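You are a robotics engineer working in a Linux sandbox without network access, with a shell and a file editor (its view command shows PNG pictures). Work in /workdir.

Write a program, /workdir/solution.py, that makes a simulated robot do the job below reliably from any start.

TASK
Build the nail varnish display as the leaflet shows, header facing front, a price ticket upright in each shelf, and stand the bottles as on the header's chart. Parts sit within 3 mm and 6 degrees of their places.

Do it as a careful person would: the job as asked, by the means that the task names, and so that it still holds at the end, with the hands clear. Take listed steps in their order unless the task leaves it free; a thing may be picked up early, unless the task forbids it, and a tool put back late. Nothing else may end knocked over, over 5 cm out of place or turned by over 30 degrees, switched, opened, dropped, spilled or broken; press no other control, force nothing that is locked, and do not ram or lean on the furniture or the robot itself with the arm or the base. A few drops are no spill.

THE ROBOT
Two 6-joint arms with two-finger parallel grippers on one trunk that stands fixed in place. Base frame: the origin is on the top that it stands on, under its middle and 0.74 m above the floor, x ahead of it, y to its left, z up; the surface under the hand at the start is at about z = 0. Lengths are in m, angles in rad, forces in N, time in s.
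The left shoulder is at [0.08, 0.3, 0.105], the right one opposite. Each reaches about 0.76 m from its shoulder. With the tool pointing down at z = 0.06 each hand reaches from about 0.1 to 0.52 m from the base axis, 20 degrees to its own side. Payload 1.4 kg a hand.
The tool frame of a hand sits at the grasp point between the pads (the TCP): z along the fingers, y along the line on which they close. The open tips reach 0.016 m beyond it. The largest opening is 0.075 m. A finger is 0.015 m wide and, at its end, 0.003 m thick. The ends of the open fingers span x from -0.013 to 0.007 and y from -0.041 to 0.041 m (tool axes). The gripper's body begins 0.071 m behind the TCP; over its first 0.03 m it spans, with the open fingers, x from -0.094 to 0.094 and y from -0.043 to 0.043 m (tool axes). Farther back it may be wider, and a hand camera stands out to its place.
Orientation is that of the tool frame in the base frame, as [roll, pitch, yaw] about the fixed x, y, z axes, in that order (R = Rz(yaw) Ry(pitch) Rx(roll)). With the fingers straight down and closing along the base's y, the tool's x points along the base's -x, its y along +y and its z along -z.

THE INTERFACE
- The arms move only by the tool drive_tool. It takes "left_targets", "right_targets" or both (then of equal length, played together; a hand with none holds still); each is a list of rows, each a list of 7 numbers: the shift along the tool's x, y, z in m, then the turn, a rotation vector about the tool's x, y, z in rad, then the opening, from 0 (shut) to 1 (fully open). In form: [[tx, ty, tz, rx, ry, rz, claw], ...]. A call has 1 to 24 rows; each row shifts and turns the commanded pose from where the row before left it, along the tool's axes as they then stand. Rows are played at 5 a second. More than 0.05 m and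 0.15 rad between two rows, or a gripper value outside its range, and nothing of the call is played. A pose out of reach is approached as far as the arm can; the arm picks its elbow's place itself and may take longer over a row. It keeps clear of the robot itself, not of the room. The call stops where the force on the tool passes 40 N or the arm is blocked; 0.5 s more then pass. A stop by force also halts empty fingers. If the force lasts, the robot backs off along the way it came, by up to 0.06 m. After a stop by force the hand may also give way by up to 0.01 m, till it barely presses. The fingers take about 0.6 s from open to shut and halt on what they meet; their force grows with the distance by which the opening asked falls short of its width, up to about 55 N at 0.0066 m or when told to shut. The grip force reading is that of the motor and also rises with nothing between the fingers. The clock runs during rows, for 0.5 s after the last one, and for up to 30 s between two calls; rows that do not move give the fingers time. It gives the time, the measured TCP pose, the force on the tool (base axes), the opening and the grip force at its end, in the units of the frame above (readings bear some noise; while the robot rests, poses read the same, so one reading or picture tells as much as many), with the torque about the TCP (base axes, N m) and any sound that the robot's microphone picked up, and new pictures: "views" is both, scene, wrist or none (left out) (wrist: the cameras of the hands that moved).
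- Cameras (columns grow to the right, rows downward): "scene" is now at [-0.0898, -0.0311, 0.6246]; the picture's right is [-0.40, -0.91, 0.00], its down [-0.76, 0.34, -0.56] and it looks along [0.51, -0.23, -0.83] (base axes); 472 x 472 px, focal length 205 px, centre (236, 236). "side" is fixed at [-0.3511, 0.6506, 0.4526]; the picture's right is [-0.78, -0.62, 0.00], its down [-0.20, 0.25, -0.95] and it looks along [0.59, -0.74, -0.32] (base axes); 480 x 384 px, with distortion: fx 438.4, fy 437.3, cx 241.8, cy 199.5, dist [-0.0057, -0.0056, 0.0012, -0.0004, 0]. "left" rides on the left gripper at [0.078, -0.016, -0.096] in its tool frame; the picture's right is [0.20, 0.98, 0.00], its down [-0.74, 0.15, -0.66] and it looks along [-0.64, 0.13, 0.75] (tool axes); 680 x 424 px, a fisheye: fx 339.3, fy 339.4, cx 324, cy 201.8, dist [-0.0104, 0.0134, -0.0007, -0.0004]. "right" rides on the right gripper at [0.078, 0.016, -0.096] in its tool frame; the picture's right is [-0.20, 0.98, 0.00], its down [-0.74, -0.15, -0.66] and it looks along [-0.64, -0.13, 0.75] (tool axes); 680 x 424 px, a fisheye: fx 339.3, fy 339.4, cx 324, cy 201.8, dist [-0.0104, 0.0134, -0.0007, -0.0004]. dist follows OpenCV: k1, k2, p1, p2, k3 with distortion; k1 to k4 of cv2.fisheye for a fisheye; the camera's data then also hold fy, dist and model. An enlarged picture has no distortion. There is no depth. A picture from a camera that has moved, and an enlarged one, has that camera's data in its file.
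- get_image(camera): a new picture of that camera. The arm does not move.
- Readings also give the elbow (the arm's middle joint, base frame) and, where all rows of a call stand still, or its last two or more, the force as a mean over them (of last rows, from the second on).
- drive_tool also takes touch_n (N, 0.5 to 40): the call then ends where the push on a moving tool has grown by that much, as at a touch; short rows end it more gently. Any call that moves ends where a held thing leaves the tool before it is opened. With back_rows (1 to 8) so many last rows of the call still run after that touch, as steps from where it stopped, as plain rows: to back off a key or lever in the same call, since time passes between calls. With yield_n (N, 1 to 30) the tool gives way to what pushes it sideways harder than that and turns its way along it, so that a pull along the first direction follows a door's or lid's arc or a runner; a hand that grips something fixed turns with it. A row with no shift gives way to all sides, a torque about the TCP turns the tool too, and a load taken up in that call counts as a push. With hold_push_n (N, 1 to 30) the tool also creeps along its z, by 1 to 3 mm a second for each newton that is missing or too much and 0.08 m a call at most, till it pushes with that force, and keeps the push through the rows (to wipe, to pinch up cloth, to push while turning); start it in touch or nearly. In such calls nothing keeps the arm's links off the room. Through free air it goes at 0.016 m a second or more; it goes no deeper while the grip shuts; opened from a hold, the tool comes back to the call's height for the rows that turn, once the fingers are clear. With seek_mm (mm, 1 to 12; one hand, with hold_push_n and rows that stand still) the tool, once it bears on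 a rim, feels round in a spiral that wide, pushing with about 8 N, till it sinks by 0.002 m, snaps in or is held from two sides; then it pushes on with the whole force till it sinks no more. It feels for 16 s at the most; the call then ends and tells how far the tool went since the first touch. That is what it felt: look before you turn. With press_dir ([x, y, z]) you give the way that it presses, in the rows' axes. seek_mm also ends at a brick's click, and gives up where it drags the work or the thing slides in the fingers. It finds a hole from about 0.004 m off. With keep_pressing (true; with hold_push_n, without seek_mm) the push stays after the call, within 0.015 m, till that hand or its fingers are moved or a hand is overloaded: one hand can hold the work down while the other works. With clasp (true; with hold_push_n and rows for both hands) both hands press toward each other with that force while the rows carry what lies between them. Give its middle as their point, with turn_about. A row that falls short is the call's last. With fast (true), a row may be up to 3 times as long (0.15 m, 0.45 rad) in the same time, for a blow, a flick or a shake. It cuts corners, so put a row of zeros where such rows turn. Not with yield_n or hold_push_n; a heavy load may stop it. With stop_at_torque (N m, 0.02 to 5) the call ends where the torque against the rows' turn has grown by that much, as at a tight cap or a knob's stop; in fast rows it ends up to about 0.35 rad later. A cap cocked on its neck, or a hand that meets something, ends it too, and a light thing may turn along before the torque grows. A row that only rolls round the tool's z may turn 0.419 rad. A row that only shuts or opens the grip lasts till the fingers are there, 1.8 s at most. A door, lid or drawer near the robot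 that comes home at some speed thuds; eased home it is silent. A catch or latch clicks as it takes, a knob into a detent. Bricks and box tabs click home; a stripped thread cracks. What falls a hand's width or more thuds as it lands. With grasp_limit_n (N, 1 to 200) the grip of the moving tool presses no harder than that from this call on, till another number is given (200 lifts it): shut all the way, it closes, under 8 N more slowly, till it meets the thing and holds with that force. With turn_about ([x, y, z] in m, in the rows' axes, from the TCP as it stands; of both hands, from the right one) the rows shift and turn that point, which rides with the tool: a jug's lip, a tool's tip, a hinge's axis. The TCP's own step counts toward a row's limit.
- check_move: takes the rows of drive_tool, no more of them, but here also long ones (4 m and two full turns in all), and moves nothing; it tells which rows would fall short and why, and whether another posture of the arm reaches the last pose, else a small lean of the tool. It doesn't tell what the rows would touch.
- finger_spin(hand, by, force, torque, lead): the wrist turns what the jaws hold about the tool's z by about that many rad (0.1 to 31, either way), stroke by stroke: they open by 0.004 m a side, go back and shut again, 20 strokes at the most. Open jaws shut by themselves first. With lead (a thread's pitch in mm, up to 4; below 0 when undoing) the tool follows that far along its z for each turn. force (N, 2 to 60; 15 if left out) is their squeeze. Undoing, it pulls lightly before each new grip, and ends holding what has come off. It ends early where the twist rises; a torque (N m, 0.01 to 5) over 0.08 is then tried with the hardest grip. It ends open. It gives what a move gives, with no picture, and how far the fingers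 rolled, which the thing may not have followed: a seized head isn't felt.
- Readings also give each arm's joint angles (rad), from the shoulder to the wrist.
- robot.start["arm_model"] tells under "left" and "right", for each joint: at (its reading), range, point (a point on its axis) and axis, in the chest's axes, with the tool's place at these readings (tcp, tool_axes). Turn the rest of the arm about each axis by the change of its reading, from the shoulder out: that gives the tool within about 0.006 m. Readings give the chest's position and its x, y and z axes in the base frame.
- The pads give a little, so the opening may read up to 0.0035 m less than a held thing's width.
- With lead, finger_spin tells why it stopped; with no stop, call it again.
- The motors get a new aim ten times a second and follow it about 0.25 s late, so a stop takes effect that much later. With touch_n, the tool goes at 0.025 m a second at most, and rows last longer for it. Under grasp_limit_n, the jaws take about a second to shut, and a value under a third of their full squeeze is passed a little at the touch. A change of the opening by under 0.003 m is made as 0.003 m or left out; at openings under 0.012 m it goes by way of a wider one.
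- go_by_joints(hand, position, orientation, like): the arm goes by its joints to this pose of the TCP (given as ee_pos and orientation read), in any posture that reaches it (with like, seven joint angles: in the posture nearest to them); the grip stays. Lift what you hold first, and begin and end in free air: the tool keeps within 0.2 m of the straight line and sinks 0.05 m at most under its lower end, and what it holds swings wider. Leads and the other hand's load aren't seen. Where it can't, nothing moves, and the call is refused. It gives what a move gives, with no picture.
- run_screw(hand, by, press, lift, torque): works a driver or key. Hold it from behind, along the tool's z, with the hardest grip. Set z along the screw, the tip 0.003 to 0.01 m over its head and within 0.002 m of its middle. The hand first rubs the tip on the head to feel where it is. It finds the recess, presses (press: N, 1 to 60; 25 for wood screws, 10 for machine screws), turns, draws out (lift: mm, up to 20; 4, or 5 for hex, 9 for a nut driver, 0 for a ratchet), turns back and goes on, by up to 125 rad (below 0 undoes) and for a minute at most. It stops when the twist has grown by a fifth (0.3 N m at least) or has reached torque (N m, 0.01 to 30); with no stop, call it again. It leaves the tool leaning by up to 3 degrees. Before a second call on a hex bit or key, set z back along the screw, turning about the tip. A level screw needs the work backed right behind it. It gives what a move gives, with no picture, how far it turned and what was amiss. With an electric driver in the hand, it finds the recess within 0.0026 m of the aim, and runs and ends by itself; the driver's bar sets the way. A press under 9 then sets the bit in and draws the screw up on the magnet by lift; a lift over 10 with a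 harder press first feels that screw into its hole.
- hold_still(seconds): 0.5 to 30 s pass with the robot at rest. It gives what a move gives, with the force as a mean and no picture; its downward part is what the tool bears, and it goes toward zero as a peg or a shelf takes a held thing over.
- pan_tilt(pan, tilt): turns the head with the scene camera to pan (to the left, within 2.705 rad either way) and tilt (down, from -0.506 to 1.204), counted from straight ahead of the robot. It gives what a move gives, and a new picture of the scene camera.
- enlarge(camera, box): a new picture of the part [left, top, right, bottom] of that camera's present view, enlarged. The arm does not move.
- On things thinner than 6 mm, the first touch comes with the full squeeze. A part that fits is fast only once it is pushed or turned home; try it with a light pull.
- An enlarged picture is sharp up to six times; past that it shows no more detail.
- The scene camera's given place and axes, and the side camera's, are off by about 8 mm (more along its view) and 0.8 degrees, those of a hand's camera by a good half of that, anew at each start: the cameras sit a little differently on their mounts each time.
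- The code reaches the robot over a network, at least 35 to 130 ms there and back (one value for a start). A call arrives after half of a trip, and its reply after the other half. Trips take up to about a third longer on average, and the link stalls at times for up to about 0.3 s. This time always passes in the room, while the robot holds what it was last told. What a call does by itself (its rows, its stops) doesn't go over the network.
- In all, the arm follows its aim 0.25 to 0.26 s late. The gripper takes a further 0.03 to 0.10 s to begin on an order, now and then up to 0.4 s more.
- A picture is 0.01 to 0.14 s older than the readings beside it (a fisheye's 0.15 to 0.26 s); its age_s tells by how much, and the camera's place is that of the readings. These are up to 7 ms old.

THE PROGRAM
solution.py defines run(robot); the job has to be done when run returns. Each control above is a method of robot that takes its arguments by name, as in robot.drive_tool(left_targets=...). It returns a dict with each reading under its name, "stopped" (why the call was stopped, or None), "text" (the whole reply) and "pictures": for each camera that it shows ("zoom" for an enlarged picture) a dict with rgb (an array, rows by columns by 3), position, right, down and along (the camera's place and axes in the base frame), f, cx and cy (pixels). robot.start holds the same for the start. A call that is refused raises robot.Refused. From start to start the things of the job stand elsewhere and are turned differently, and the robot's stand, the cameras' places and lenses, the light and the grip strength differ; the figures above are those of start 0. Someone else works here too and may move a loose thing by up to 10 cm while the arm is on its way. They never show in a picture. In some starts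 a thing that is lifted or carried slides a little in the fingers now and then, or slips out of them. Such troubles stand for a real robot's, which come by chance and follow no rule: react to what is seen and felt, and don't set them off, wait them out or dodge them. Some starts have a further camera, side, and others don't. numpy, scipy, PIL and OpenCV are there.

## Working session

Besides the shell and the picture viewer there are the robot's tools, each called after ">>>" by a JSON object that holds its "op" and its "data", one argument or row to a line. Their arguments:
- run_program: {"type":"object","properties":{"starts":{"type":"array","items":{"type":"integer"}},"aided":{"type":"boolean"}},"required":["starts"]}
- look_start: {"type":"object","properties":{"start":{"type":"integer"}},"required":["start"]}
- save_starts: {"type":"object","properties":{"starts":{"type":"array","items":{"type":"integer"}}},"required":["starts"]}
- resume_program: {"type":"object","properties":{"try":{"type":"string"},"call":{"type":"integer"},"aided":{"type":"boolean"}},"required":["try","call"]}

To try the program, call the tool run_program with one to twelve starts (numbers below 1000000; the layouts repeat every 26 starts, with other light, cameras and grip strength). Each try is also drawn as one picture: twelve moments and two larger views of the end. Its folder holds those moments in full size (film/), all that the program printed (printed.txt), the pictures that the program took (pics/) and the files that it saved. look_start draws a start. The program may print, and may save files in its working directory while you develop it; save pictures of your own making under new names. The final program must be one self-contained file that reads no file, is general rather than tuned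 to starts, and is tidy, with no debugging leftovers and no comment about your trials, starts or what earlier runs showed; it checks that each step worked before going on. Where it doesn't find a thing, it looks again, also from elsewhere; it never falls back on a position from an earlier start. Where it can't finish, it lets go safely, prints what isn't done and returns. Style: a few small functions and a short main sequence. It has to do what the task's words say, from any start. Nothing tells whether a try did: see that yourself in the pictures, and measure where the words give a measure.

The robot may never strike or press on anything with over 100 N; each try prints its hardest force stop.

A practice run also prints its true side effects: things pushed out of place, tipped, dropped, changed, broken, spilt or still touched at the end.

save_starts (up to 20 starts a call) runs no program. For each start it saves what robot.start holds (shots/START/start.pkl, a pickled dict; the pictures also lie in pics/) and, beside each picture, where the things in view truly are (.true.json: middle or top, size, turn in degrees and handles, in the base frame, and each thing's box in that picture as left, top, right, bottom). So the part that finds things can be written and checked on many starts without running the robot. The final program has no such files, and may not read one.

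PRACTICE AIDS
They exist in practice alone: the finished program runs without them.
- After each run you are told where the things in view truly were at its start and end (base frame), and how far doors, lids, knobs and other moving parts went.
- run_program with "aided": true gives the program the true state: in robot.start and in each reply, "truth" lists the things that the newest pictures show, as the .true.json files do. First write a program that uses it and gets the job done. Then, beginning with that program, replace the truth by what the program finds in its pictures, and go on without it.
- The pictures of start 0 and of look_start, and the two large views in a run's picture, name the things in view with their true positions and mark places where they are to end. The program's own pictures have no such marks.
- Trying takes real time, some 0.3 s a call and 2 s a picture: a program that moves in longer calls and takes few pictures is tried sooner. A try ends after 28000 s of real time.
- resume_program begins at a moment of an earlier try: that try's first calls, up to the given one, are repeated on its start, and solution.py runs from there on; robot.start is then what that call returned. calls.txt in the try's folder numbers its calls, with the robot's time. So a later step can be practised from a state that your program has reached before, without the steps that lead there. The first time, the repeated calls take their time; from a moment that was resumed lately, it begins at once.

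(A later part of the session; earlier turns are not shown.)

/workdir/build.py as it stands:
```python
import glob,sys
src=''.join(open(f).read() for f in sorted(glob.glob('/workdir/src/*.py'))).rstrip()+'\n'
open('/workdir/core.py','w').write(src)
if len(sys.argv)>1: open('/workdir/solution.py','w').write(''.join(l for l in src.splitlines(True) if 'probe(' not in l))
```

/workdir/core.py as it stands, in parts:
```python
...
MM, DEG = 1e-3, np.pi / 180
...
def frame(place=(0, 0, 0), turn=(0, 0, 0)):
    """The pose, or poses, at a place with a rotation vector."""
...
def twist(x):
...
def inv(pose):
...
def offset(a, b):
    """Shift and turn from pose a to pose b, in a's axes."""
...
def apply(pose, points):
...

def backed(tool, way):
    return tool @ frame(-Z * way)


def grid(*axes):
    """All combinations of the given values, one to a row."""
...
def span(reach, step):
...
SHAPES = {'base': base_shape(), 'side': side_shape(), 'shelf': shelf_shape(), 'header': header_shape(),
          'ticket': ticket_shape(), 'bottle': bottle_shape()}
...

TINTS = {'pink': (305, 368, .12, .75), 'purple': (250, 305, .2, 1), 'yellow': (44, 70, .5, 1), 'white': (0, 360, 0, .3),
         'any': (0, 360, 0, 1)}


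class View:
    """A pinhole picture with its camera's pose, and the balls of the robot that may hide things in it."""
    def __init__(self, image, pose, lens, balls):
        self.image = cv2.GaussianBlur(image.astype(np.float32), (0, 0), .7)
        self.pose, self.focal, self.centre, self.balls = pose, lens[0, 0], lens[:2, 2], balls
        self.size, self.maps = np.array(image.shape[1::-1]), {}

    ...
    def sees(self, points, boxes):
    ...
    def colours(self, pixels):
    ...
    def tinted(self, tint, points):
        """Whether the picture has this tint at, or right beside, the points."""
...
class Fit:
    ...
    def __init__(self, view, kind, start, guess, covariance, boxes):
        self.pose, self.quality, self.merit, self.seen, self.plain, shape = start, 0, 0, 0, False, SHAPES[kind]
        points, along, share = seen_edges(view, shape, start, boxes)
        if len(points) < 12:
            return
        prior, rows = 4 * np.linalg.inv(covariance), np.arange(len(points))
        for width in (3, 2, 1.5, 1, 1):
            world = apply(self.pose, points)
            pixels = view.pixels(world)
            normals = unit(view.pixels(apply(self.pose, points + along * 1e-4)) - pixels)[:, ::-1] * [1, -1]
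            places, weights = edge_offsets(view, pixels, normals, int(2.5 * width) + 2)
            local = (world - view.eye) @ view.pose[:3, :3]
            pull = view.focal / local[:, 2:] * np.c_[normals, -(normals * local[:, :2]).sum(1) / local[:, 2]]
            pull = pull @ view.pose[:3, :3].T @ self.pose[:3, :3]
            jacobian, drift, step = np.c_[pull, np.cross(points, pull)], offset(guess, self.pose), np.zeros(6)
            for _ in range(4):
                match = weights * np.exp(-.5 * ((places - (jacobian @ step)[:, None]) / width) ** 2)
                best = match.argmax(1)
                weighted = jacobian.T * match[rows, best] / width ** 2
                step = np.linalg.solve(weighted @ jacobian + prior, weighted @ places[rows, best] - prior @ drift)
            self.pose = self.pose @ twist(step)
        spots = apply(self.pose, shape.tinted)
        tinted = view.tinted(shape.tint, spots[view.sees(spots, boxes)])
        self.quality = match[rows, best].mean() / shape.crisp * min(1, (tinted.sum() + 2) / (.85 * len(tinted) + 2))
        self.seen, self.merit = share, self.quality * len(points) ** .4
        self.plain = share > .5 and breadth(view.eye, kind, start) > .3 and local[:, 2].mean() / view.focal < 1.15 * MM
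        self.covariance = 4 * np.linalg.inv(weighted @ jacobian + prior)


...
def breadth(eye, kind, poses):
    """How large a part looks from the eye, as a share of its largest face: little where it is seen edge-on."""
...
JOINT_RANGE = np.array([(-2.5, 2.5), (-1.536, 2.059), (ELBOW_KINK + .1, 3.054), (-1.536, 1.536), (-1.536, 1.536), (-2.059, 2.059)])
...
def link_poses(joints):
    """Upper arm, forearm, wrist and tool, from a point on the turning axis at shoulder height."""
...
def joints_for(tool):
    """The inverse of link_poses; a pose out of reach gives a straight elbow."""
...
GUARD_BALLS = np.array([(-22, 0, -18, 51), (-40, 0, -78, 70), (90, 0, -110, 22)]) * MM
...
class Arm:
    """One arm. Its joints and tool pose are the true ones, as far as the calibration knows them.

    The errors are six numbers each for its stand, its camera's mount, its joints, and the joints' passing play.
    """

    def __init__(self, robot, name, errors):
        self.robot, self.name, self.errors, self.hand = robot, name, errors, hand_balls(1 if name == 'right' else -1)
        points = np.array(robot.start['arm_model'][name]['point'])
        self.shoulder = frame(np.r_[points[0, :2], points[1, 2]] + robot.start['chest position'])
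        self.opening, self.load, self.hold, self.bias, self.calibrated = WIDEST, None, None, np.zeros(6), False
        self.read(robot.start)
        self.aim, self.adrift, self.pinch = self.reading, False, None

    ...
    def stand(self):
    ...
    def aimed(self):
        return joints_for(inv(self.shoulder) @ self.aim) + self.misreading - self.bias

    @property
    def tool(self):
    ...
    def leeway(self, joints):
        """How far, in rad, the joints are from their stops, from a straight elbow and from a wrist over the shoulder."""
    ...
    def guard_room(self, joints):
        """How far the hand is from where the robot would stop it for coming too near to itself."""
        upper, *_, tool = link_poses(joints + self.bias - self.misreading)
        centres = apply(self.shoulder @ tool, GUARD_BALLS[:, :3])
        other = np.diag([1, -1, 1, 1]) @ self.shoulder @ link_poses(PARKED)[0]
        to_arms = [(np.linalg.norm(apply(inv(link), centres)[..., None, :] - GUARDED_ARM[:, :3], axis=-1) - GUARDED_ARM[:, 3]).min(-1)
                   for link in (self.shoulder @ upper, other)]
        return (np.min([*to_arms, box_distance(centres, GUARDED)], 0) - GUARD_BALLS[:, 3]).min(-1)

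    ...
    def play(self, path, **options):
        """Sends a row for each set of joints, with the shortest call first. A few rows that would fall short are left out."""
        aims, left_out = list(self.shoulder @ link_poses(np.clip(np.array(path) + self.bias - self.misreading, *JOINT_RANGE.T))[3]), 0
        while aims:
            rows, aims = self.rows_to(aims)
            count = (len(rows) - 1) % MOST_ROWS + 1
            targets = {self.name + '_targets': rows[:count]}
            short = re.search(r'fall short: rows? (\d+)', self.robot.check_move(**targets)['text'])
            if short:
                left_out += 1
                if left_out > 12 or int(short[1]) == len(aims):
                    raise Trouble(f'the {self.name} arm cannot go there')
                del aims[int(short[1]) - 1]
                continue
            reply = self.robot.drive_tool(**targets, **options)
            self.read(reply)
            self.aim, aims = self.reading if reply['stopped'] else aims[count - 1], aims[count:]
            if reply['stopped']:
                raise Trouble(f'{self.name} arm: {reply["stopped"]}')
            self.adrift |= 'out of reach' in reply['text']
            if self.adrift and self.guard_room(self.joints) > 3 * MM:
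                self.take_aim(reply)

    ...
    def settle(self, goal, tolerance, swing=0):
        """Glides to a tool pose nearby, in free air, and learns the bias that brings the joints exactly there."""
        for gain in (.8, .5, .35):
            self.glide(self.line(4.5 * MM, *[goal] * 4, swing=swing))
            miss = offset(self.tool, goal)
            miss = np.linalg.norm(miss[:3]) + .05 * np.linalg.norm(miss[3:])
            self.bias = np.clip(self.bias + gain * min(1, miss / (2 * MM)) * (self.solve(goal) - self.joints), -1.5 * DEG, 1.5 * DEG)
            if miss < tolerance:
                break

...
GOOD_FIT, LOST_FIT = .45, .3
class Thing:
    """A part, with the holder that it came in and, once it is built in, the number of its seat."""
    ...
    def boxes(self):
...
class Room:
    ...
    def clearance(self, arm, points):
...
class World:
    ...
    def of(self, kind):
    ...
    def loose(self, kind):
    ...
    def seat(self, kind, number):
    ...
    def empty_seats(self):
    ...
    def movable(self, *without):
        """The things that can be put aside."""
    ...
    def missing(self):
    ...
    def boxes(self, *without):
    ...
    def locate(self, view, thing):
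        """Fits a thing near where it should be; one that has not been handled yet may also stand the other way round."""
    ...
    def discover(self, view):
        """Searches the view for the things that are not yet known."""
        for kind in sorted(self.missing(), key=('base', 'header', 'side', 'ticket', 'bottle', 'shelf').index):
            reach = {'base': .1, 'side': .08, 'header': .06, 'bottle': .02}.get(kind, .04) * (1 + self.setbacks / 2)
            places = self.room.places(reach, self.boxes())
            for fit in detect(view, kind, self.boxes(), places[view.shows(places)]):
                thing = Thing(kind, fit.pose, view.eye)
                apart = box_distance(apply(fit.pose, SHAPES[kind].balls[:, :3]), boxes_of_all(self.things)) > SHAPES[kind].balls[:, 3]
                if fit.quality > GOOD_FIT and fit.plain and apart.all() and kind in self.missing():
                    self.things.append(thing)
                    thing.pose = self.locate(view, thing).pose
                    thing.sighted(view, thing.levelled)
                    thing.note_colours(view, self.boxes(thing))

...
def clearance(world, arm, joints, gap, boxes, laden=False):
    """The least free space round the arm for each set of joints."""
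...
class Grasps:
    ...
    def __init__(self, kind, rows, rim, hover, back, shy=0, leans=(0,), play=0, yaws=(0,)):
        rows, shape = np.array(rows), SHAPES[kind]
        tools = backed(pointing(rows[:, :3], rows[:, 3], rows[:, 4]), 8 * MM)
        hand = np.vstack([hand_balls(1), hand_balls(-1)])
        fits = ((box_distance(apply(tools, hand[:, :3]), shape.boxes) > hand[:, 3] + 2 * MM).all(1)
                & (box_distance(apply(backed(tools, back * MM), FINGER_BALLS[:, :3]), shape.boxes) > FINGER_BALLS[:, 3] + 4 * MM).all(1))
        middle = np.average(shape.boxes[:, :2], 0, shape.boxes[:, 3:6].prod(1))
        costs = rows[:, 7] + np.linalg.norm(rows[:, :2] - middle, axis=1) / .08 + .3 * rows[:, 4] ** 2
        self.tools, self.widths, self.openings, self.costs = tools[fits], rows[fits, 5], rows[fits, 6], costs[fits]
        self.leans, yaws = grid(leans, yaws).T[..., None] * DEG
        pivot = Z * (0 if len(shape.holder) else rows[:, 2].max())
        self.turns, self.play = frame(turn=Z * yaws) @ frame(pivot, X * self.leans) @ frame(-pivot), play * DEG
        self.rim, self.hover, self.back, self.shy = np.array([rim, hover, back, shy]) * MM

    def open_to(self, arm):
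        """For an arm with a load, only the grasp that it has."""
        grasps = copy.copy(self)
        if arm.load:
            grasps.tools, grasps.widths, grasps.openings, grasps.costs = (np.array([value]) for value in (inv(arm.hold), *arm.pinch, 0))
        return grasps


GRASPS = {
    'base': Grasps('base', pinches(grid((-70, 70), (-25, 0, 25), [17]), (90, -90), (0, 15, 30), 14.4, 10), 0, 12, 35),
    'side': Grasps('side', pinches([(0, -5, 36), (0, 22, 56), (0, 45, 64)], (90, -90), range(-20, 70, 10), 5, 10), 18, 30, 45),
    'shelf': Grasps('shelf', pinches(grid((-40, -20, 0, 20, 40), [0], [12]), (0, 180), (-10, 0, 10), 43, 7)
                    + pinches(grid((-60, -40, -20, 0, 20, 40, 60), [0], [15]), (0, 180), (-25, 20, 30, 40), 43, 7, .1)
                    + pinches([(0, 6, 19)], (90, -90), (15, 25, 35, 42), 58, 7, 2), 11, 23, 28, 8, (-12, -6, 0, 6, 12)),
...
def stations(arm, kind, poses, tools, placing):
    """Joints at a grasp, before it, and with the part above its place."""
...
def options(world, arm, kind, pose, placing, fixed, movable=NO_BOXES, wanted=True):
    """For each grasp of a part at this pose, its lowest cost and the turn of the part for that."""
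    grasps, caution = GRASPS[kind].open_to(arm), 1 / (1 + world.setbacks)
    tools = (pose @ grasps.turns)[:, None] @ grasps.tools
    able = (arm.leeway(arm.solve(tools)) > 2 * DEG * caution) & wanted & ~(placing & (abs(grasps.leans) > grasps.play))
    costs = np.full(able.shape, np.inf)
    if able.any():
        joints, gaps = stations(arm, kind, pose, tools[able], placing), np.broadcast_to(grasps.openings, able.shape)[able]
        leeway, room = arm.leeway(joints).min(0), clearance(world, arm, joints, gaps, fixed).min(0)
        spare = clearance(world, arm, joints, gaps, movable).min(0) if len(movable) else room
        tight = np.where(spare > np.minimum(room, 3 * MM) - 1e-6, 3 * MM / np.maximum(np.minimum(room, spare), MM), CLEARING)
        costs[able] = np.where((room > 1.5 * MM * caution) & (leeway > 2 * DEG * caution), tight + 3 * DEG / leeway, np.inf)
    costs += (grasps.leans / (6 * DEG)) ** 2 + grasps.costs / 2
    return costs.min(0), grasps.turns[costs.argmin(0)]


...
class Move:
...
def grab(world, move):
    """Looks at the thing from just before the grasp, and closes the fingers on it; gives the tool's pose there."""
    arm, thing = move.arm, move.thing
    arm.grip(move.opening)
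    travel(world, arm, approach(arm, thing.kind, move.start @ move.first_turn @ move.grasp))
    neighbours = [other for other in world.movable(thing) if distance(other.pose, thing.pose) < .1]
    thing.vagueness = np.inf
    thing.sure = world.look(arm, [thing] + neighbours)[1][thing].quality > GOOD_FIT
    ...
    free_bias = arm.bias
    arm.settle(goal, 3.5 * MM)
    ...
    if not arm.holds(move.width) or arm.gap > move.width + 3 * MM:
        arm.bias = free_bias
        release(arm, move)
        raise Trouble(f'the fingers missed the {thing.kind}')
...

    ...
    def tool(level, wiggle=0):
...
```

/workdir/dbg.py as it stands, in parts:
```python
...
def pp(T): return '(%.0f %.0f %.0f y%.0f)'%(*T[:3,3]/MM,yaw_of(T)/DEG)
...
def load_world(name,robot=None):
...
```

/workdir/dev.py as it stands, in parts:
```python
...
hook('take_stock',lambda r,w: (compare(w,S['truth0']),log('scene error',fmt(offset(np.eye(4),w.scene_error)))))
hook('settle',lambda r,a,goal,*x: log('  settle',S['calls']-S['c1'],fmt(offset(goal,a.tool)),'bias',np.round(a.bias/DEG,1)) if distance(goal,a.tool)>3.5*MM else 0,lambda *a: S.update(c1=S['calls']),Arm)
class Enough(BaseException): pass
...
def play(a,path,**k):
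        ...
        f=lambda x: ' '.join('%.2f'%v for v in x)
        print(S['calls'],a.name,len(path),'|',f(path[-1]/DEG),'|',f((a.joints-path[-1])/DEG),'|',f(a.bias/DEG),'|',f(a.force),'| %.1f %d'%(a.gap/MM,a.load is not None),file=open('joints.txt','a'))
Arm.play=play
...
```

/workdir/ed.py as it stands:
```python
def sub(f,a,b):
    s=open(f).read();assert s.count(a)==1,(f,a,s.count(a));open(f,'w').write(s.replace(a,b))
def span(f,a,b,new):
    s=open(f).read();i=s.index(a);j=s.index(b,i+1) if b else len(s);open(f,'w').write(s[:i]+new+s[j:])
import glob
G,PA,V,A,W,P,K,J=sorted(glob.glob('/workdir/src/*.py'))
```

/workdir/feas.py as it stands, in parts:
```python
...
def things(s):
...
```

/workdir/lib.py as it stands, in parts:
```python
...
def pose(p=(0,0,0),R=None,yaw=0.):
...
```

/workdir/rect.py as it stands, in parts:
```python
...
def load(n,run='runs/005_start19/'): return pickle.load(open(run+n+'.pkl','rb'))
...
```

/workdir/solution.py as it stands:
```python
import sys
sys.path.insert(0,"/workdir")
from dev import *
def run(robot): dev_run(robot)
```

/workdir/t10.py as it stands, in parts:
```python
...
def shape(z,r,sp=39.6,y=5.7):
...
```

```bash
cd /workdir; cp core.py core_old.py; python3 - <<'E'
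from ed import *
sub(V,"""TINTS = {'pink': (305, 368, .12, .75), 'purple': (250, 305, .2, 1), 'yellow': (44, 70, .5, 1), 'white': (0, 360, 0, .3),
         'any': (0, 360, 0, 1)}

""","""TINTS = {'pink': (300, 368, .1, .75), 'purple': (240, 312, .2, 1), 'yellow': (42, 70, .5, 1), 'white': (0, 360, 0, .3),
         'any': (0, 360, 0, 1)}


def balanced(image):
    \"\"\"Takes the camera's colour cast out, going by the whitest pixels. Overexposed ones stay as they are.\"\"\"
    pixels = image[::6, ::6].reshape(-1, 3)
    pixels = pixels[pixels.max(1) < 253]
    white = np.median(pixels[pixels.min(1) >= np.percentile(pixels.min(1), 97)], 0) + 1
    cast = np.clip(white / white.mean(), .87, 1.13)
    return image / (1 + (cast - 1) * np.clip((255 - image.max(2, keepdims=True)) / 30, 0, 1))

""")
sub(V,"self.image = cv2.GaussianBlur(image.astype(np.float32), (0, 0), .7)","self.image = balanced(cv2.GaussianBlur(image.astype(np.float32), (0, 0), .7))")
E
python3 build.py; cat > t48.py <<'E'
import sys,pickle,glob,collections
from dbg import *
import core_old
res=collections.defaultdict(list);seen=set();area=[]
for d0 in sorted(glob.glob('runs/0[2-4]*_start*'))[::-1]:
    s=d0.split('start')[1]
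    fs=sorted(glob.glob(d0+'/looks/*.pkl'))
    if s in seen or len(fs)<12: continue
    seen.add(s)
    for f in fs[:70:2]:
        try: d=pickle.load(open(f,'rb'));rgb=cv2.imdecode(d['rgb'],1)
        except Exception as e: continue
        if rgb.shape[0]!=680: continue
        lens=np.array([[d['focal'],0,d['centre'][0]],[0,d['focal'],d['centre'][1]],[0,0,1]])
        vs=[c(rgb,d['pose'],lens,d['balls']) for c in (core_old.View,View)];v=vs[0]
        for fit,b in zip(d['fits'],d['boxes']):
            k,p,q=fit[:3]
            if q>.17 and k!='bottle':
                spots=apply(p,SHAPES[k].tinted);spots=spots[v.sees(spots,b)]
                if len(spots)>2: res[k].append((*[min(1,(u.tinted(SHAPES[k].tint,spots).sum()+2)/(.85*len(spots)+2)) for u in vs],q,f))
        for u in vs: u.tinted('yellow',np.zeros((1,3)))
        area.append([u.maps['yellow'].mean() for u in vs])
for k,r in res.items():
    a=np.array([x[:3] for x in r]);print(k,len(r),'old<.8',(a[:,0]<.8).sum(),'new<.8',(a[:,1]<.8).sum(),'worse',[(x[3][5:],round(x[0],2),round(x[1],2)) for x in r if x[1]<x[0]-.15][:6])
print(np.percentile(area,[50,90,99,100],0))
E
time OMP_NUM_THREADS=1 python3 t48.py | sed 's/np.float64//g'
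```

```text
base 417 old<.8 38 new<.8 38 worse [('041_start211/looks/012.pkl', 1, (0.48)), ('030_start184/looks/002.pkl', (0.8), (0.64)), ('028_start157/looks/002.pkl', (0.64), (0.32)), ('026_start141/looks/010.pkl', (0.48), (0.32))]
header 190 old<.8 1 new<.8 1 worse []
side 660 old<.8 108 new<.8 40 worse []
shelf 537 old<.8 0 new<.8 0 worse []
ticket 413 old<.8 23 new<.8 8 worse [('029_start148/looks/014.pkl', 1, (0.8))]
[[0.004 0.004]
 [0.014 0.016]
 [0.028 0.031]
 [0.045 0.049]]
real	1m16.405s
user	1m15.741s
sys	0m1.698s
```

```bash
cd /workdir; cat > t49.py <<'E'
import sys,pickle,glob,collections
from dbg import *
np.set_printoptions(precision=2,suppress=True,linewidth=220)
seen=set();cnt=collections.Counter()
for d0 in sorted(glob.glob('runs/0[2-4]*_start*'))[::-1]:
    s=d0.split('start')[1]
    fs=sorted(glob.glob(d0+'/looks/*.pkl'))
    if s in seen or len(fs)<12: continue
    seen.add(s)
    for f in fs[:70:2]:
        try: d=pickle.load(open(f,'rb'));rgb=cv2.imdecode(d['rgb'],1)
        except Exception as e: continue
        if rgb.shape[0]!=680: continue
        lens=np.array([[d['focal'],0,d['centre'][0]],[0,d['focal'],d['centre'][1]],[0,0,1]])
        v=View(rgb,d['pose'],lens,d['balls'])
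        for fit,b in zip(d['fits'],d['boxes']):
            k,p,q=fit[:3]
            if q>.17 and k in('side','base','ticket'):
                spots=apply(p,SHAPES[k].tinted);spots=spots[v.sees(spots,b)]
                if len(spots)>2:
                    t=v.tinted(SHAPES[k].tint,spots)
                    if (t.sum()+2)/(.85*len(t)+2)<.8 and cnt[s,k]<2:
                        cnt[s,k]+=1
                        c=v.colours(v.pixels(spots[~t]));h=cv2.cvtColor(c[None].astype(np.float32),cv2.COLOR_RGB2HSV)[0]
                        print(f[5:],k,'%.2f'%q,t.sum(),len(t),'br %.2f'%breadth(v.eye,k,p),np.median(h,0))
E
time OMP_NUM_THREADS=1 python3 t49.py | sort -k2,2
```

```text
024_start104/looks/002.pkl base 0.73 0 5 br 0.78 [ 37.12   0.41 106.14]
024_start108/looks/002.pkl base 0.83 0 5 br 1.01 [231.71   0.02  60.05]
024_start108/looks/010.pkl base 0.80 0 5 br 0.90 [96.09  0.01 41.24]
024_start123/looks/010.pkl base 0.76 0 5 br 1.00 [ 36.4    0.31 139.71]
026_start131/looks/010.pkl base 0.57 0 5 br 1.01 [ 37.14   0.35 213.64]
026_start140/looks/002.pkl base 0.80 0 5 br 0.93 [ 36.81   0.42 117.5 ]
026_start141/looks/002.pkl base 0.76 0 3 br 0.91 [223.53   0.08 112.73]
026_start141/looks/010.pkl base 0.77 0 5 br 0.93 [225.14   0.07  76.17]
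026_start142/looks/002.pkl base 0.70 0 5 br 0.93 [ 37.57   0.34 152.25]
028_start145/looks/010.pkl base 0.75 0 5 br 0.98 [ 39.26   0.39 153.47]
028_start146/looks/002.pkl base 0.72 0 5 br 0.97 [228.75   0.05 115.09]
028_start146/looks/010.pkl base 0.80 0 5 br 0.88 [229.13   0.03  54.97]
028_start147/looks/002.pkl base 0.72 0 4 br 0.97 [ 36.35   0.42 118.5 ]
028_start157/looks/002.pkl base 0.70 0 5 br 0.75 [235.67   0.07 105.1 ]
028_start157/looks/010.pkl base 0.86 0 5 br 0.94 [ 40.56   0.4  155.4 ]
028_start170/looks/010.pkl base 0.77 0 5 br 0.83 [ 37.     0.42 163.9 ]
029_start148/looks/002.pkl base 0.74 0 5 br 0.96 [220.65   0.03  91.47]
029_start148/looks/010.pkl base 0.77 0 5 br 0.89 [ 37.72   0.39 165.09]
029_start150/looks/010.pkl base 0.77 0 5 br 0.86 [ 36.13   0.45 123.88]
029_start151/looks/002.pkl base 0.82 0 5 br 0.64 [ 36.86   0.43 142.27]
029_start151/looks/010.pkl base 0.79 0 5 br 0.89 [ 35.32   0.43 164.85]
029_start152/looks/010.pkl base 0.73 0 5 br 0.82 [224.07   0.08  66.27]
029_start153/looks/010.pkl base 0.78 0 5 br 1.00 [ 35.22   0.44 163.98]
029_start154/looks/002.pkl base 0.82 0 5 br 1.01 [223.13   0.07  60.68]
029_start164/looks/002.pkl base 0.69 0 5 br 1.01 [ 35.65   0.37 157.68]
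029_start164/looks/010.pkl base 0.79 0 4 br 0.91 [ 34.62   0.41 132.13]
030_start184/looks/002.pkl base 0.74 2 5 br 0.90 [259.38   0.04  52.9 ]
030_start187/looks/002.pkl base 0.76 0 5 br 0.77 [232.07   0.06  66.83]
030_start188/looks/010.pkl base 0.81 0 5 br 0.97 [243.3    0.04  74.65]
030_start196/looks/002.pkl base 0.73 2 5 br 0.70 [ 37.09   0.41 164.19]
030_start196/looks/010.pkl base 0.74 0 3 br 0.90 [ 50.83   0.32 100.82]
030_start203/looks/010.pkl base 0.78 0 5 br 0.84 [ 35.9    0.44 164.51]
041_start209/looks/010.pkl base 0.73 0 4 br 0.85 [ 36.66   0.43 112.32]
041_start211/looks/012.pkl base 0.77 1 5 br 0.71 [294.6    0.2  195.93]
041_start212/looks/002.pkl base 0.66 0 5 br 0.97 [221.16   0.06  81.  ]
041_start213/looks/010.pkl base 0.76 0 5 br 0.93 [ 42.41   0.39 128.85]
041_start229/looks/010.pkl base 0.79 0 5 br 0.88 [ 35.57   0.46 140.68]
024_start107/looks/016.pkl side 0.22 1 6 br 0.29 [ 40.05   0.04 157.09]
024_start107/looks/026.pkl side 0.45 7 15 br 0.17 [262.92   0.11 116.68]
024_start117/looks/047.pkl side 0.29 8 13 br 0.19 [310.22   0.18 148.06]
024_start117/looks/049.pkl side 0.30 8 13 br 0.19 [316.63   0.2  152.42]
024_start123/looks/020.pkl side 0.39 6 11 br 0.17 [ 10.49   0.19 142.95]
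024_start123/looks/022.pkl side 0.36 7 11 br 0.18 [146.26   0.17 126.25]
026_start132/looks/016.pkl side 0.27 5 9 br 0.14 [ 49.58   0.01 199.69]
026_start138/looks/014.pkl side 0.20 2 4 br 0.34 [204.54   0.03 119.68]
030_start184/looks/038.pkl side 0.57 10 18 br 0.16 [319.5    0.15 146.29]
030_start185/looks/032.pkl side 0.57 7 12 br 0.18 [276.75   0.09 152.9 ]
030_start185/looks/034.pkl side 0.66 7 12 br 0.19 [340.16   0.16 136.25]
030_start188/looks/032.pkl side 0.52 8 13 br 0.19 [331.67   0.21 124.86]
041_start209/looks/024.pkl side 0.68 6 10 br 0.16 [300.61   0.17 120.86]
041_start209/looks/048.pkl side 0.33 1 3 br 0.58 [337.69   0.16  49.09]
041_start211/looks/034.pkl side 0.56 6 11 br 0.19 [ 13.04   0.28 127.37]
041_start211/looks/036.pkl side 0.47 5 10 br 0.18 [293.56   0.22  93.43]
041_start213/looks/024.pkl side 0.50 5 10 br 0.21 [ 18.57   0.24 125.08]
041_start213/looks/026.pkl side 0.45 5 10 br 0.21 [323.57   0.14  94.41]
026_start138/looks/008.pkl ticket 0.22 2 6 br 0.53 [259.75   0.41 149.3 ]
026_start138/looks/016.pkl ticket 0.28 3 6 br 0.06 [ 56.14   0.32 124.34]
026_start142/looks/018.pkl ticket 0.20 2 4 br 0.17 [ 34.34   0.47 186.64]
028_start165/looks/018.pkl ticket 0.22 1 3 br 0.81 [ 38.48   0.4  184.62]
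028_start170/looks/016.pkl ticket 0.20 1 3 br 0.69 [ 36.71   0.35 116.89]
030_start185/looks/014.pkl ticket 0.27 3 6 br 0.39 [259.78   0.46 140.06]
041_start211/looks/008.pkl ticket 0.22 0 3 br 0.13 [233.57   0.17 147.82]
041_start213/looks/068.pkl ticket 0.47 1 3 br 0.20 [ 44.26   0.39 139.95]
real	0m46.591s
user	0m46.111s
sys	0m0.646s
```

```bash
cd /workdir; cat dbg.py off.py dry.py | cut -c1-220; ls runs/041_start213/*.pkl
```

```text
import pickle,time,glob,sys,os
from core import *
import core
np.set_printoptions(precision=3,suppress=True,linewidth=200)
def draw(view,kind,pose,im,boxes=NO_BOXES,col=(0,255,0),scale=1):
    pose=facing(view,kind,pose)
    P,_,_=seen_edges(view,SHAPES[kind],pose,boxes)
    for u in view.pixels(apply(pose,P)): cv2.circle(im,tuple(((u+.5)*scale*16-8).astype(int).tolist()),10,col,-1,cv2.LINE_AA,4)
def bgr(view): return np.clip(view.image,0,255).astype(np.uint8)[...,::-1].copy()
def stack(ims,cols):
    h=max(i.shape[0] for i in ims);w=max(i.shape[1] for i in ims);W=np.zeros((h*((len(ims)+cols-1)//cols),w*cols,3),np.uint8)
    for k,i in enumerate(ims): W[k//cols*h:k//cols*h+i.shape[0],k%cols*w:k%cols*w+i.shape[1]]=i
    return W
def fmt(x): return ' '.join('%.1f'%v for v in np.r_[x[:3]/MM,x[3:]/DEG])
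def pp(T): return '(%.0f %.0f %.0f y%.0f)'%(*T[:3,3]/MM,yaw_of(T)/DEG)
def kind_of(name): return [k for k,n in (('base','base'),('side','side'),('shelf','shelf'),('header','header'),('ticket','ticket'),('bottle','varnish')) if n in name][0]
def true_pose(t): return frame([*t['centre'][:2],t['foot_top_z'][0]],Z*t['yaw']*DEG)
def save_world(w,name,calls=0):
    import copy
    r=w.robot;w.robot=None
    for a in w.arms: a.robot=None
    room=w.room;w.room=copy.copy(room);w.room.fields={};w.room.view=copy.copy(room.view);w.room.view.maps={};w.room.view.image=np.clip(room.view.image,0,255).astype(np.uint8)
    pickle.dump(w,open(name,'wb'));w.robot=r;w.room=room
    for a in w.arms: a.robot=r
def load_world(name,robot=None):
    w=pickle.load(open(name,'rb'));w.robot=robot;w.room.view.image=w.room.view.image.astype(np.float32)
    for a in w.arms: a.__dict__.setdefault('adrift',False)
    for k,a in enumerate(w.arms): a.robot=robot;a.errors=w.errors[24*k:24*k+24]
    w.room=Room(w.room.view);w.map_room();return w
"""offline world from a saved start and its truth"""
from dbg import *
from lay import truth
from t5 import Fake
from types import SimpleNamespace as NS
def offline(s):
    w=load_world('/workdir/real/%d.pkl'%s);w.robot=f=Fake(w)
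    for a in w.arms: a.robot=f;a.bias=np.zeros(6);a.aim=a.reading=a.shoulder@link_poses(PARKED-a.misreading)[3]
    w.site=w.base.pose
    return w
def roomview(w,z=.02):
    v=w.room.view;im=bgr(v)
    for t in w.things: draw(v,t.kind,t.pose,im,w.boxes(t))
    g=grid(np.arange(0,.75,.005),np.arange(-.95,.65,.005),[z]);c=w.room.clearance(w.arms[1],g)
    for u in v.pixels(g[abs(c)<.002]*[1,1,0]).astype(int): cv2.circle(im,tuple(u.tolist()),2,(0,0,255),-1)
    return im
"""whole job offline with perfect senses"""
import off,dev
from dev import *
from types import SimpleNamespace as NS
def look(w,arm,things=None):
    return None,{t:NS(quality=1,seen=1) for t in w.things}
World.look=look;dev.save_world=lambda *a:0
_grab=core.grab
def grab(w,m): S['m']=m;return _grab(w,m)
core.grab=grab
def refresh(w): w.base.sure=True
core.refresh=refresh
_read=Arm.read
def read(a,r):
    _read(a,r)
    if a.opening==0: a.gap=S['m'].width
Arm.read=read
World.bottle_seats=lambda w: dict(zip([n for n in range(9) if not w.seated('bottle',n)],w.loose('bottle')))
World.missing=lambda w: []
import dbg;core.probe=lambda *a:0;Arm.play=dev._play
_route=core.route;NF=[0]
def route(w,arm,goal):
    try: return _route(w,arm,goal)
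    except Trouble:
        NF[0]+=1;w.dump=(arm.name,goal);dbg.save_world(w,'pics/rf%d_%d.pkl'%(s,NF[0]));raise
core.route=route
for s in map(int,sys.argv[1:]):
    w=off.offline(s);out=[];dev.log=lambda *a: out.append(' '.join(map(str,a)));t0=time.time()
    try:
        w.site=None;core.persist(w,core.set_up_base);t1=time.time()
        for k,n in STEPS[:9+len(w.of('bottle'))]: core.persist(w,core.fill_seat,k,n)
        res='ok'
    except Trouble as e: res='FAIL %s'%e
    M=[l for l in out if l.startswith('MOVE')];open('pics/dry%d.txt'%s,'w').write('\n'.join(out))
    print(s,res,pp(w.site) if distance(w.site,off.offline(s).base.pose)>.001 else '','moves',len(M),'rows',w.robot.rows,'%.0f+%.0fs'%(t1-t0,time.time()-t1),[' '.join(l.split()[1:5]) for l in M if 'None' in l or float(l.s
runs/041_start213/w107.pkl
runs/041_start213/w153.pkl
runs/041_start213/w203.pkl
runs/041_start213/w247.pkl
runs/041_start213/w293.pkl
runs/041_start213/w337.pkl
runs/041_start213/w387.pkl
runs/041_start213/w437.pkl
runs/041_start213/w481.pkl
runs/041_start213/w533.pkl
runs/041_start213/w582.pkl
runs/041_start213/w624.pkl
runs/041_start213/w666.pkl
runs/041_start213/w706.pkl
runs/041_start213/w751.pkl
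runs/041_start213/w804.pkl
runs/041_start213/w85.pkl
runs/041_start213/w855.pkl
runs/041_start213/w859.pkl
```

```bash
cd /workdir; python3 - <<'E'
from ed import *
sub(V,"min(1, (tinted.sum() + 2) / (.85 * len(tinted) + 2))","min(1, (tinted.sum() + 2) / ((.85 if broad else .5) * len(tinted) + 2))")
sub(V,"        spots = apply(self.pose, shape.tinted)\n","        spots, broad = apply(self.pose, shape.tinted), breadth(view.eye, kind, start) > .3\n")
sub(V,"share > .5 and breadth(view.eye, kind, start) > .3 and local","share > .5 and broad and local")
sub(A,"""    The errors are six numbers each for its stand, its camera's mount, its joints, and the joints' passing play.
""","""    The errors are six numbers each for its stand, its camera's mount, its joints, and the joints' passing play.
    The bias is the shift and turn that make up for how the tool trails its aim.
""")
sub(A,"        return joints_for(inv(self.shoulder) @ self.aim) + self.misreading - self.bias\n","        return joints_for(nudged(inv(self.shoulder) @ self.aim, -self.bias)) + self.misreading\n")
sub(A,"""        upper, *_, tool = link_poses(joints + self.bias - self.misreading)
        centres = apply(self.shoulder @ tool, GUARD_BALLS[:, :3])""","""        upper, *_, tool = link_poses(joints - self.misreading)
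        centres = apply(self.shoulder @ nudged(tool, self.bias), GUARD_BALLS[:, :3])""")
sub(A,"""        aims, left_out = list(self.shoulder @ link_poses(np.clip(np.array(path) + self.bias - self.misreading, *JOINT_RANGE.T))[3]), 0
""","""        asked = joints_for(nudged(link_poses(np.array(path) - self.misreading)[3], self.bias))
        aims, left_out = list(self.shoulder @ link_poses(np.clip(asked, *JOINT_RANGE.T))[3]), 0
""")
span(A,"            miss = offset(self.tool, goal)\n","            if miss < tolerance:","""            miss, limits = offset(self.tool, goal), np.repeat([12 * MM, 2 * DEG], 3)
            size = np.linalg.norm(miss[:3]) + .05 * np.linalg.norm(miss[3:])
            miss = (miss.reshape(2, 3) @ self.tool[:3, :3].T).ravel()
            self.bias = np.clip(self.bias + gain * min(1, size / (2 * MM)) * miss, -limits, limits)
""")
sub(A,"            if miss < tolerance:","            if size < tolerance:")
sub(A,"learns the bias that brings the joints exactly there","learns the bias that brings the tool exactly there")
sub(G,"""def backed(tool, way):""","""def nudged(poses, change):
    \"\"\"Poses shifted and turned about their own places, along the axes that they are given in.\"\"\"
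    poses = poses.copy()
    poses[..., :3, :3], poses[..., :3, 3] = twist(change)[:3, :3] @ poses[..., :3, :3], poses[..., :3, 3] + change[:3]
    return poses


def backed(tool, way):""")
span(P,"        self.leans, yaws = grid(leans, yaws)","        self.rim, self.hover","""        self.leans, self.yaws = grid(leans, yaws).T[..., None] * DEG
        self.play = play * DEG
""")
sub(P,"""    def open_to(self, arm):""","""    def turns(self, placing):
        \"\"\"The part's turns for each grasp. It leans about its foot where it is placed, and about the pads where it is taken.\"\"\"
        pivots = Z * (self.tools @ [0, 0, 8 * MM, 1])[:, 2:3] * (not placing)
        return frame(turn=Z * self.yaws[:, None]) @ frame(pivots, X * self.leans[:, None]) @ frame(-pivots)

    def open_to(self, arm):""")
sub(P,"""    tools = (pose @ grasps.turns)[:, None] @ grasps.tools
""","""    turns = grasps.turns(placing)
    tools = pose @ turns @ grasps.tools
""")
sub(P,"    return costs.min(0), grasps.turns[costs.argmin(0)]","    return costs.min(0), turns[costs.argmin(0), np.arange(costs.shape[1])]")
sub(K,"""        arm.bias = free_bias
        release""","""        arm.bias, thing.sure = free_bias, False
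        release""")
sub(W,"""        \"\"\"Searches the view for the things that are not yet known.\"\"\"
""","""        \"\"\"Searches the view for the things that are not yet known: in the seat that is due, and on the table.\"\"\"
        for kind, number in self.empty_seats()[:1] if self.site is not None else []:
            thing = Thing(kind, self.seat(kind, number), view.eye)
            thing.seat = number
            if kind in self.missing() and (fit := self.locate(view, thing)).quality > GOOD_FIT and fit.plain:
                self.things.append(thing)
""")
E
python3 build.py; python3 --version; grep -n "def span" -A8 ed.py; sed -i 's/f(a.bias\/DEG)/f(a.bias\/np.repeat([MM,DEG],3))/; s/np.round(a.bias\/DEG,1)/fmt(a.bias)/' dev.py; sed -n '/def settle/,/def holds/p' core.py; sed -n '/^class Grasps/,/def open_to/p' core.py
```

```text
Python 3.13.15
3:def span(f,a,b,new):
4-    s=open(f).read();i=s.index(a);j=s.index(b,i+1) if b else len(s);open(f,'w').write(s[:i]+new+s[j:])
5-import glob
6-G,PA,V,A,W,P,K,J=sorted(glob.glob('/workdir/src/*.py'))
    def settle(self, goal, tolerance, swing=0):
        """Glides to a tool pose nearby, in free air, and learns the bias that brings the tool exactly there."""
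        for gain in (.8, .5, .35):
            self.glide(self.line(4.5 * MM, *[goal] * 4, swing=swing))
            miss, limits = offset(self.tool, goal), np.repeat([12 * MM, 2 * DEG], 3)
            size = np.linalg.norm(miss[:3]) + .05 * np.linalg.norm(miss[3:])
            miss = (miss.reshape(2, 3) @ self.tool[:3, :3].T).ravel()
            self.bias = np.clip(self.bias + gain * min(1, size / (2 * MM)) * miss, -limits, limits)
            if size < tolerance:
                break

    def holds(self, width):
class Grasps:
    """The ways to hold a kind of part, and the turns that it may take at either end of a move.

    The part meets its seat's rim at the height rim and is clear of it at hover; it comes down from shy in front of it.
    The hand comes and goes over the length back.
    """

    def __init__(self, kind, rows, rim, hover, back, shy=0, leans=(0,), play=0, yaws=(0,)):
        rows, shape = np.array(rows), SHAPES[kind]
        tools = backed(pointing(rows[:, :3], rows[:, 3], rows[:, 4]), 8 * MM)
        hand = np.vstack([hand_balls(1), hand_balls(-1)])
        fits = ((box_distance(apply(tools, hand[:, :3]), shape.boxes) > hand[:, 3] + 2 * MM).all(1)
                & (box_distance(apply(backed(tools, back * MM), FINGER_BALLS[:, :3]), shape.boxes) > FINGER_BALLS[:, 3] + 4 * MM).all(1))
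        middle = np.average(shape.boxes[:, :2], 0, shape.boxes[:, 3:6].prod(1))
        costs = rows[:, 7] + np.linalg.norm(rows[:, :2] - middle, axis=1) / .08 + .3 * rows[:, 4] ** 2
        self.tools, self.widths, self.openings, self.costs = tools[fits], rows[fits, 5], rows[fits, 6], costs[fits]
        self.leans, self.yaws = grid(leans, yaws).T[..., None] * DEG
        self.play = play * DEG
        self.rim, self.hover, self.back, self.shy = np.array([rim, hover, back, shy]) * MM

    def turns(self, placing):
        """The part's turns for each grasp. It leans about its foot where it is placed, and about the pads where it is taken."""
        pivots = Z * (self.tools @ [0, 0, 8 * MM, 1])[:, 2:3] * (not placing)
        return frame(turn=Z * self.yaws[:, None]) @ frame(pivots, X * self.leans[:, None]) @ frame(-pivots)

    def open_to(self, arm):
```

```bash
cd /workdir; sed -i "s/    for a in w.arms: a.__dict__.setdefault('adrift',False)/    for a in w.arms:\n        a.__dict__.setdefault('adrift',False)\n        if not getattr(w,'cart',0): a.bias=np.zeros(6)/; s/    r=w.robot;w.robot=None/    r=w.robot;w.robot=None;w.cart=1/" dbg.py; cat > t50.py <<'E'
from dbg import *
np.set_printoptions(precision=1,suppress=True,linewidth=200)
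w=load_world(sys.argv[1])
t=min(w.loose('bottle'),key=lambda t:np.linalg.norm(t.pose[:2,3]-[.149,-.305]));print(pp(t.pose))
g=GRASPS['bottle']
for arm in w.arms:
    tools=t.pose@g.turns(False)@g.tools;J=stations(arm,'bottle',t.pose,tools,False)
    lee=arm.leeway(J)/DEG;fixed=w.boxes(*w.movable())
    room=clearance(w,arm,J,np.broadcast_to(g.openings,tools.shape[:2]),fixed)/MM;guard=arm.guard_room(J)/MM
    score=np.minimum(lee.min(0)/2,room.min(0)/1.5)
    print(arm.name,'stand',arm.stand[:3,3]/MM)
    for k in np.argsort(-score.ravel())[:6]:
        i,j=np.unravel_index(k,score.shape);print('  yaw',g.yaws[i]/DEG,'lean',g.leans[i]/DEG,'tilt %.0f w%.0f'%(np.arccos(-g.tools[j][2,2])/DEG*np.sign(-g.tools[j][2,0]),g.widths[j]/MM),'lee',lee[:,i,j],'room',room[:,i,j],'guard',guard[:,i,j],J[0,i,j]/DEG)
E
export OMP_NUM_THREADS=1; python3 t50.py runs/041_start213/w85.pkl;  python3 t50.py real/5.pkl; python3 - <<'E'
import sys;sys.path.insert(0,'/workdir')
from dbg import *
for L in range(26):
    w=pickle.load(open('/workdir/real/%d.pkl'%L,'rb'))
    d=sorted((np.linalg.norm(t.pose[:2,3]-[.06,-.3])/MM,pp(t.pose)) for t in w.of('bottle'))[:2];print(L,[(round(a),b) for a,b in d])
E
```

```text
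(151 -299 0 y-141)
left stand [ 61.1 305.9 103.7]
  yaw [150.] lean [0.] tilt 0 w14 lee [-5.7 -5.4 -5.4] room [-31.1 -22.7 -22.3] guard [-7.8 -5.7 -5.6] [-77.4  70.9  13.8  94.6  -0.5 -86.5]
  yaw [150.] lean [0.] tilt -15 w14 lee [-6.  -5.4 -5.4] room [-37.  -22.6 -29.5] guard [-9.3 -5.6 -7.4] [-73.3  72.6  13.8  94.9 -15.4 -82.2]
  yaw [135.] lean [0.] tilt 0 w14 lee [-5.4 -5.4 -5.4] room [-38.3 -14.6 -32.1] guard [-9.6 -3.7 -8. ] [-77.6  71.2  13.8  94.3  -0.5 -71.7]
  yaw [135.] lean [-15.] tilt -28 w14 lee [-5.4 -5.4 -5.4] room [-42.3   8.7 -44.9] guard [-10.6   2.2 -11.2] [-69.9  74.7  13.8  90.9 -32.1 -60.2]
  yaw [120.] lean [0.] tilt 0 w14 lee [-5.4 -5.4 -5.4] room [-49.5 -29.5 -44.3] guard [-12.4  -7.4 -11.1] [-78.   71.5  13.8  94.   -0.5 -57.2]
  yaw [120.] lean [-15.] tilt -15 w14 lee [-5.4 -5.4 -5.4] room [-47.1 -12.3 -49.9] guard [-11.8  -3.1 -12.5] [-72.7  73.2  13.8  90.1 -21.5 -50.3]
right stand [  59.8 -293.9  104.7]
  yaw [120.] lean [-15.] tilt -28 w14 lee [9.2 5.1 6.2] room [ -1.6  37.2 -10.6] guard [-0.4  9.3 -2.6] [ -4.1   3.3 129.1  79.3  -5.   21.9]
  yaw [120.] lean [-15.] tilt -36 w14 lee [6.8 4.5 4.8] room [ 13.1  54.8 -12.6] guard [ 3.3 13.7 -3.2] [ -6.5  10.8 126.6  81.7  -3.5  20.5]
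  yaw [165.] lean [15.] tilt -28 w14 lee [9.  4.9 6. ] room [ -5.9  33.8 -14.9] guard [-1.5  8.4 -3.7] [  3.5   3.1 129.4  79.5   2.6 -25.2]
  yaw [135.] lean [-15.] tilt -36 w14 lee [7.2 4.6 4.3] room [-16.9  24.5  -8.1] guard [-4.2  6.1 -2. ] [  2.6  10.6 126.8  81.3  -7.1  15.8]
  yaw [165.] lean [15.] tilt -36 w14 lee [6.8 4.4 4.8] room [  7.6  49.4 -18.2] guard [ 1.9 12.4 -4.6] [  6.1  10.5 127.   81.7   0.8 -23.3]
  yaw [105.] lean [-15.] tilt -28 w14 lee [8.9 4.9 5.9] room [ -9.4  30.6 -18.4] guard [-2.4  7.7 -4.6] [-12.8   2.9 129.6  79.6  -1.8  27.3]
(137 -304 -1 y-143)
left stand [ 57.  303.4 104.8]
  yaw [150.] lean [0.] tilt 0 w14 lee [-5.8 -5.7 -5.7] room [-19.1 -10.3 -11.9] guard [-4.8 -2.6 -3. ] [-78.   71.3  13.8  94.2  -0.2 -85.3]
  yaw [135.] lean [0.] tilt 0 w14 lee [-5.7 -5.7 -5.7] room [-27.3  -6.4 -21.4] guard [-6.8 -1.6 -5.3] [-78.2  71.6  13.8  93.9  -0.2 -70.5]
  yaw [150.] lean [0.] tilt -15 w14 lee [-6.4 -5.7 -5.7] room [-27.4  -8.1 -20.1] guard [-6.9 -2.  -5. ] [-74.   73.   13.8  94.8 -15.1 -81. ]
  yaw [165.] lean [0.] tilt -28 w14 lee [-5.7 -5.7 -5.7] room [-29.6  15.5 -33.8] guard [-7.4  3.9 -8.4] [-70.8  73.9  13.8  90.  -28.2 -93.5]
  yaw [150.] lean [-15.] tilt -50 w14 lee [-5.7 -5.7 -5.7] room [-31.5   6.6 -34.1] guard [-7.9  8.5 -8.5] [-66.9  79.9  13.8  90.2 -51.8 -65. ]
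  yaw [180.] lean [15.] tilt -28 w14 lee [-7.6 -5.7 -5.7] room [-22.4   3.7 -37.2] guard [-5.6  0.9 -9.3] [ -70.3   74.6   13.8   96.1  -31.4 -109.9]
right stand [  49.4 -296.2   99.4]
  yaw [135.] lean [-15.] tilt -36 w14 lee [7.1 4.4 4.2] room [-28.2  15.9 -18.5] guard [-7.   4.  -4.6] [  0.9   9.2 127.3  82.   -6.6  15.6]
  yaw [120.] lean [-15.] tilt -28 w14 lee [8.9 4.7 5.9] room [-21.7  20.4 -29.5] guard [-5.4  5.1 -7.4] [ -6.    1.9 129.5  80.2  -4.6  21.6]
  yaw [120.] lean [-15.] tilt -36 w14 lee [6.7 4.2 4.6] room [ -7.9  37.2 -32.4] guard [-2.   9.3 -8.1] [ -8.3   9.4 127.2  82.4  -3.1  20.2]
  yaw [165.] lean [15.] tilt -28 w14 lee [8.7 4.6 5.7] room [-25.4  17.6 -33.3] guard [-6.3  4.4 -8.3] [  1.7   1.7 129.7  80.4   3.1 -25.4]
  yaw [165.] lean [15.] tilt -36 w14 lee [6.7 4.1 4.6] room [-12.5  32.9 -37. ] guard [-3.1  8.2 -9.3] [  4.4   9.1 127.5  82.4   1.3 -23.4]
  yaw [105.] lean [0.] tilt -43 w14 lee [6.8 5.  4.6] room [-31.4 -23.2 -37.3] guard [-7.9 -5.8 -9.3] [-25.7  12.7 127.9  82.3   8.2   8.7]
0 [(134, '(150 -399 -1 y-149)'), (147, '(197 -353 -0 y-140)')]
1 [(88, '(134 -252 -1 y-137)'), (119, '(177 -317 -2 y-139)')]
2 [(88, '(135 -347 -1 y-55)'), (95, '(141 -250 -2 y-133)')]
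3 [(198, '(199 -159 -1 y68)'), (199, '(258 -287 0 y-130)')]
4 [(141, '(160 -399 -0 y-145)'), (146, '(205 -317 -0 y-133)')]
5 [(77, '(137 -304 -1 y-143)'), (101, '(152 -259 -1 y-137)')]
6 [(117, '(176 -286 0 y-137)'), (171, '(230 -319 0 y-135)')]
7 [(128, '(180 -345 -1 y-139)'), (130, '(190 -300 -0 y-134)')]
8 [(151, '(195 -369 1 y-139)'), (212, '(222 -437 -1 y-142)')]
9 [(136, '(193 -271 -1 y-130)'), (157, '(147 -431 0 y-149)')]
10 [(229, '(207 -124 -0 y-113)'), (249, '(306 -257 0 y-122)')]
11 [(96, '(136 -359 -1 y-74)'), (152, '(209 -332 -1 y-135)')]
12 [(125, '(151 -214 -1 y-133)'), (200, '(189 -147 -2 y-120)')]
13 [(86, '(128 -248 -1 y136)'), (117, '(173 -331 0 y-140)')]
14 [(160, '(203 -372 -1 y-140)'), (203, '(204 -443 -1 y-144)')]
15 [(132, '(190 -321 -0 y-137)'), (162, '(157 -429 -1 y-149)')]
16 [(111, '(161 -344 0 y-142)'), (148, '(205 -271 -1 y-130)')]
17 [(160, '(164 -177 -2 y-129)'), (213, '(268 -255 -0 y-128)')]
18 [(132, '(113 -179 -0 y-134)'), (137, '(185 -244 -1 y-133)')]
19 [(117, '(169 -259 0 y-138)'), (165, '(179 -186 0 y-127)')]
20 [(139, '(182 -367 0 y-141)'), (169, '(228 -281 0 y-130)')]
21 [(148, '(188 -374 -0 y-141)'), (188, '(238 -360 -1 y-135)')]
22 [(173, '(192 -412 -0 y-142)'), (180, '(227 -366 -0 y-135)')]
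23 [(150, '(167 -195 0 y-126)'), (171, '(194 -405 1 y-144)')]
24 [(126, '(140 -202 0 y-133)'), (166, '(203 -215 -1 y-128)')]
25 [(155, '(214 -317 1 y-137)'), (186, '(189 -167 -0 y-122)')]
```

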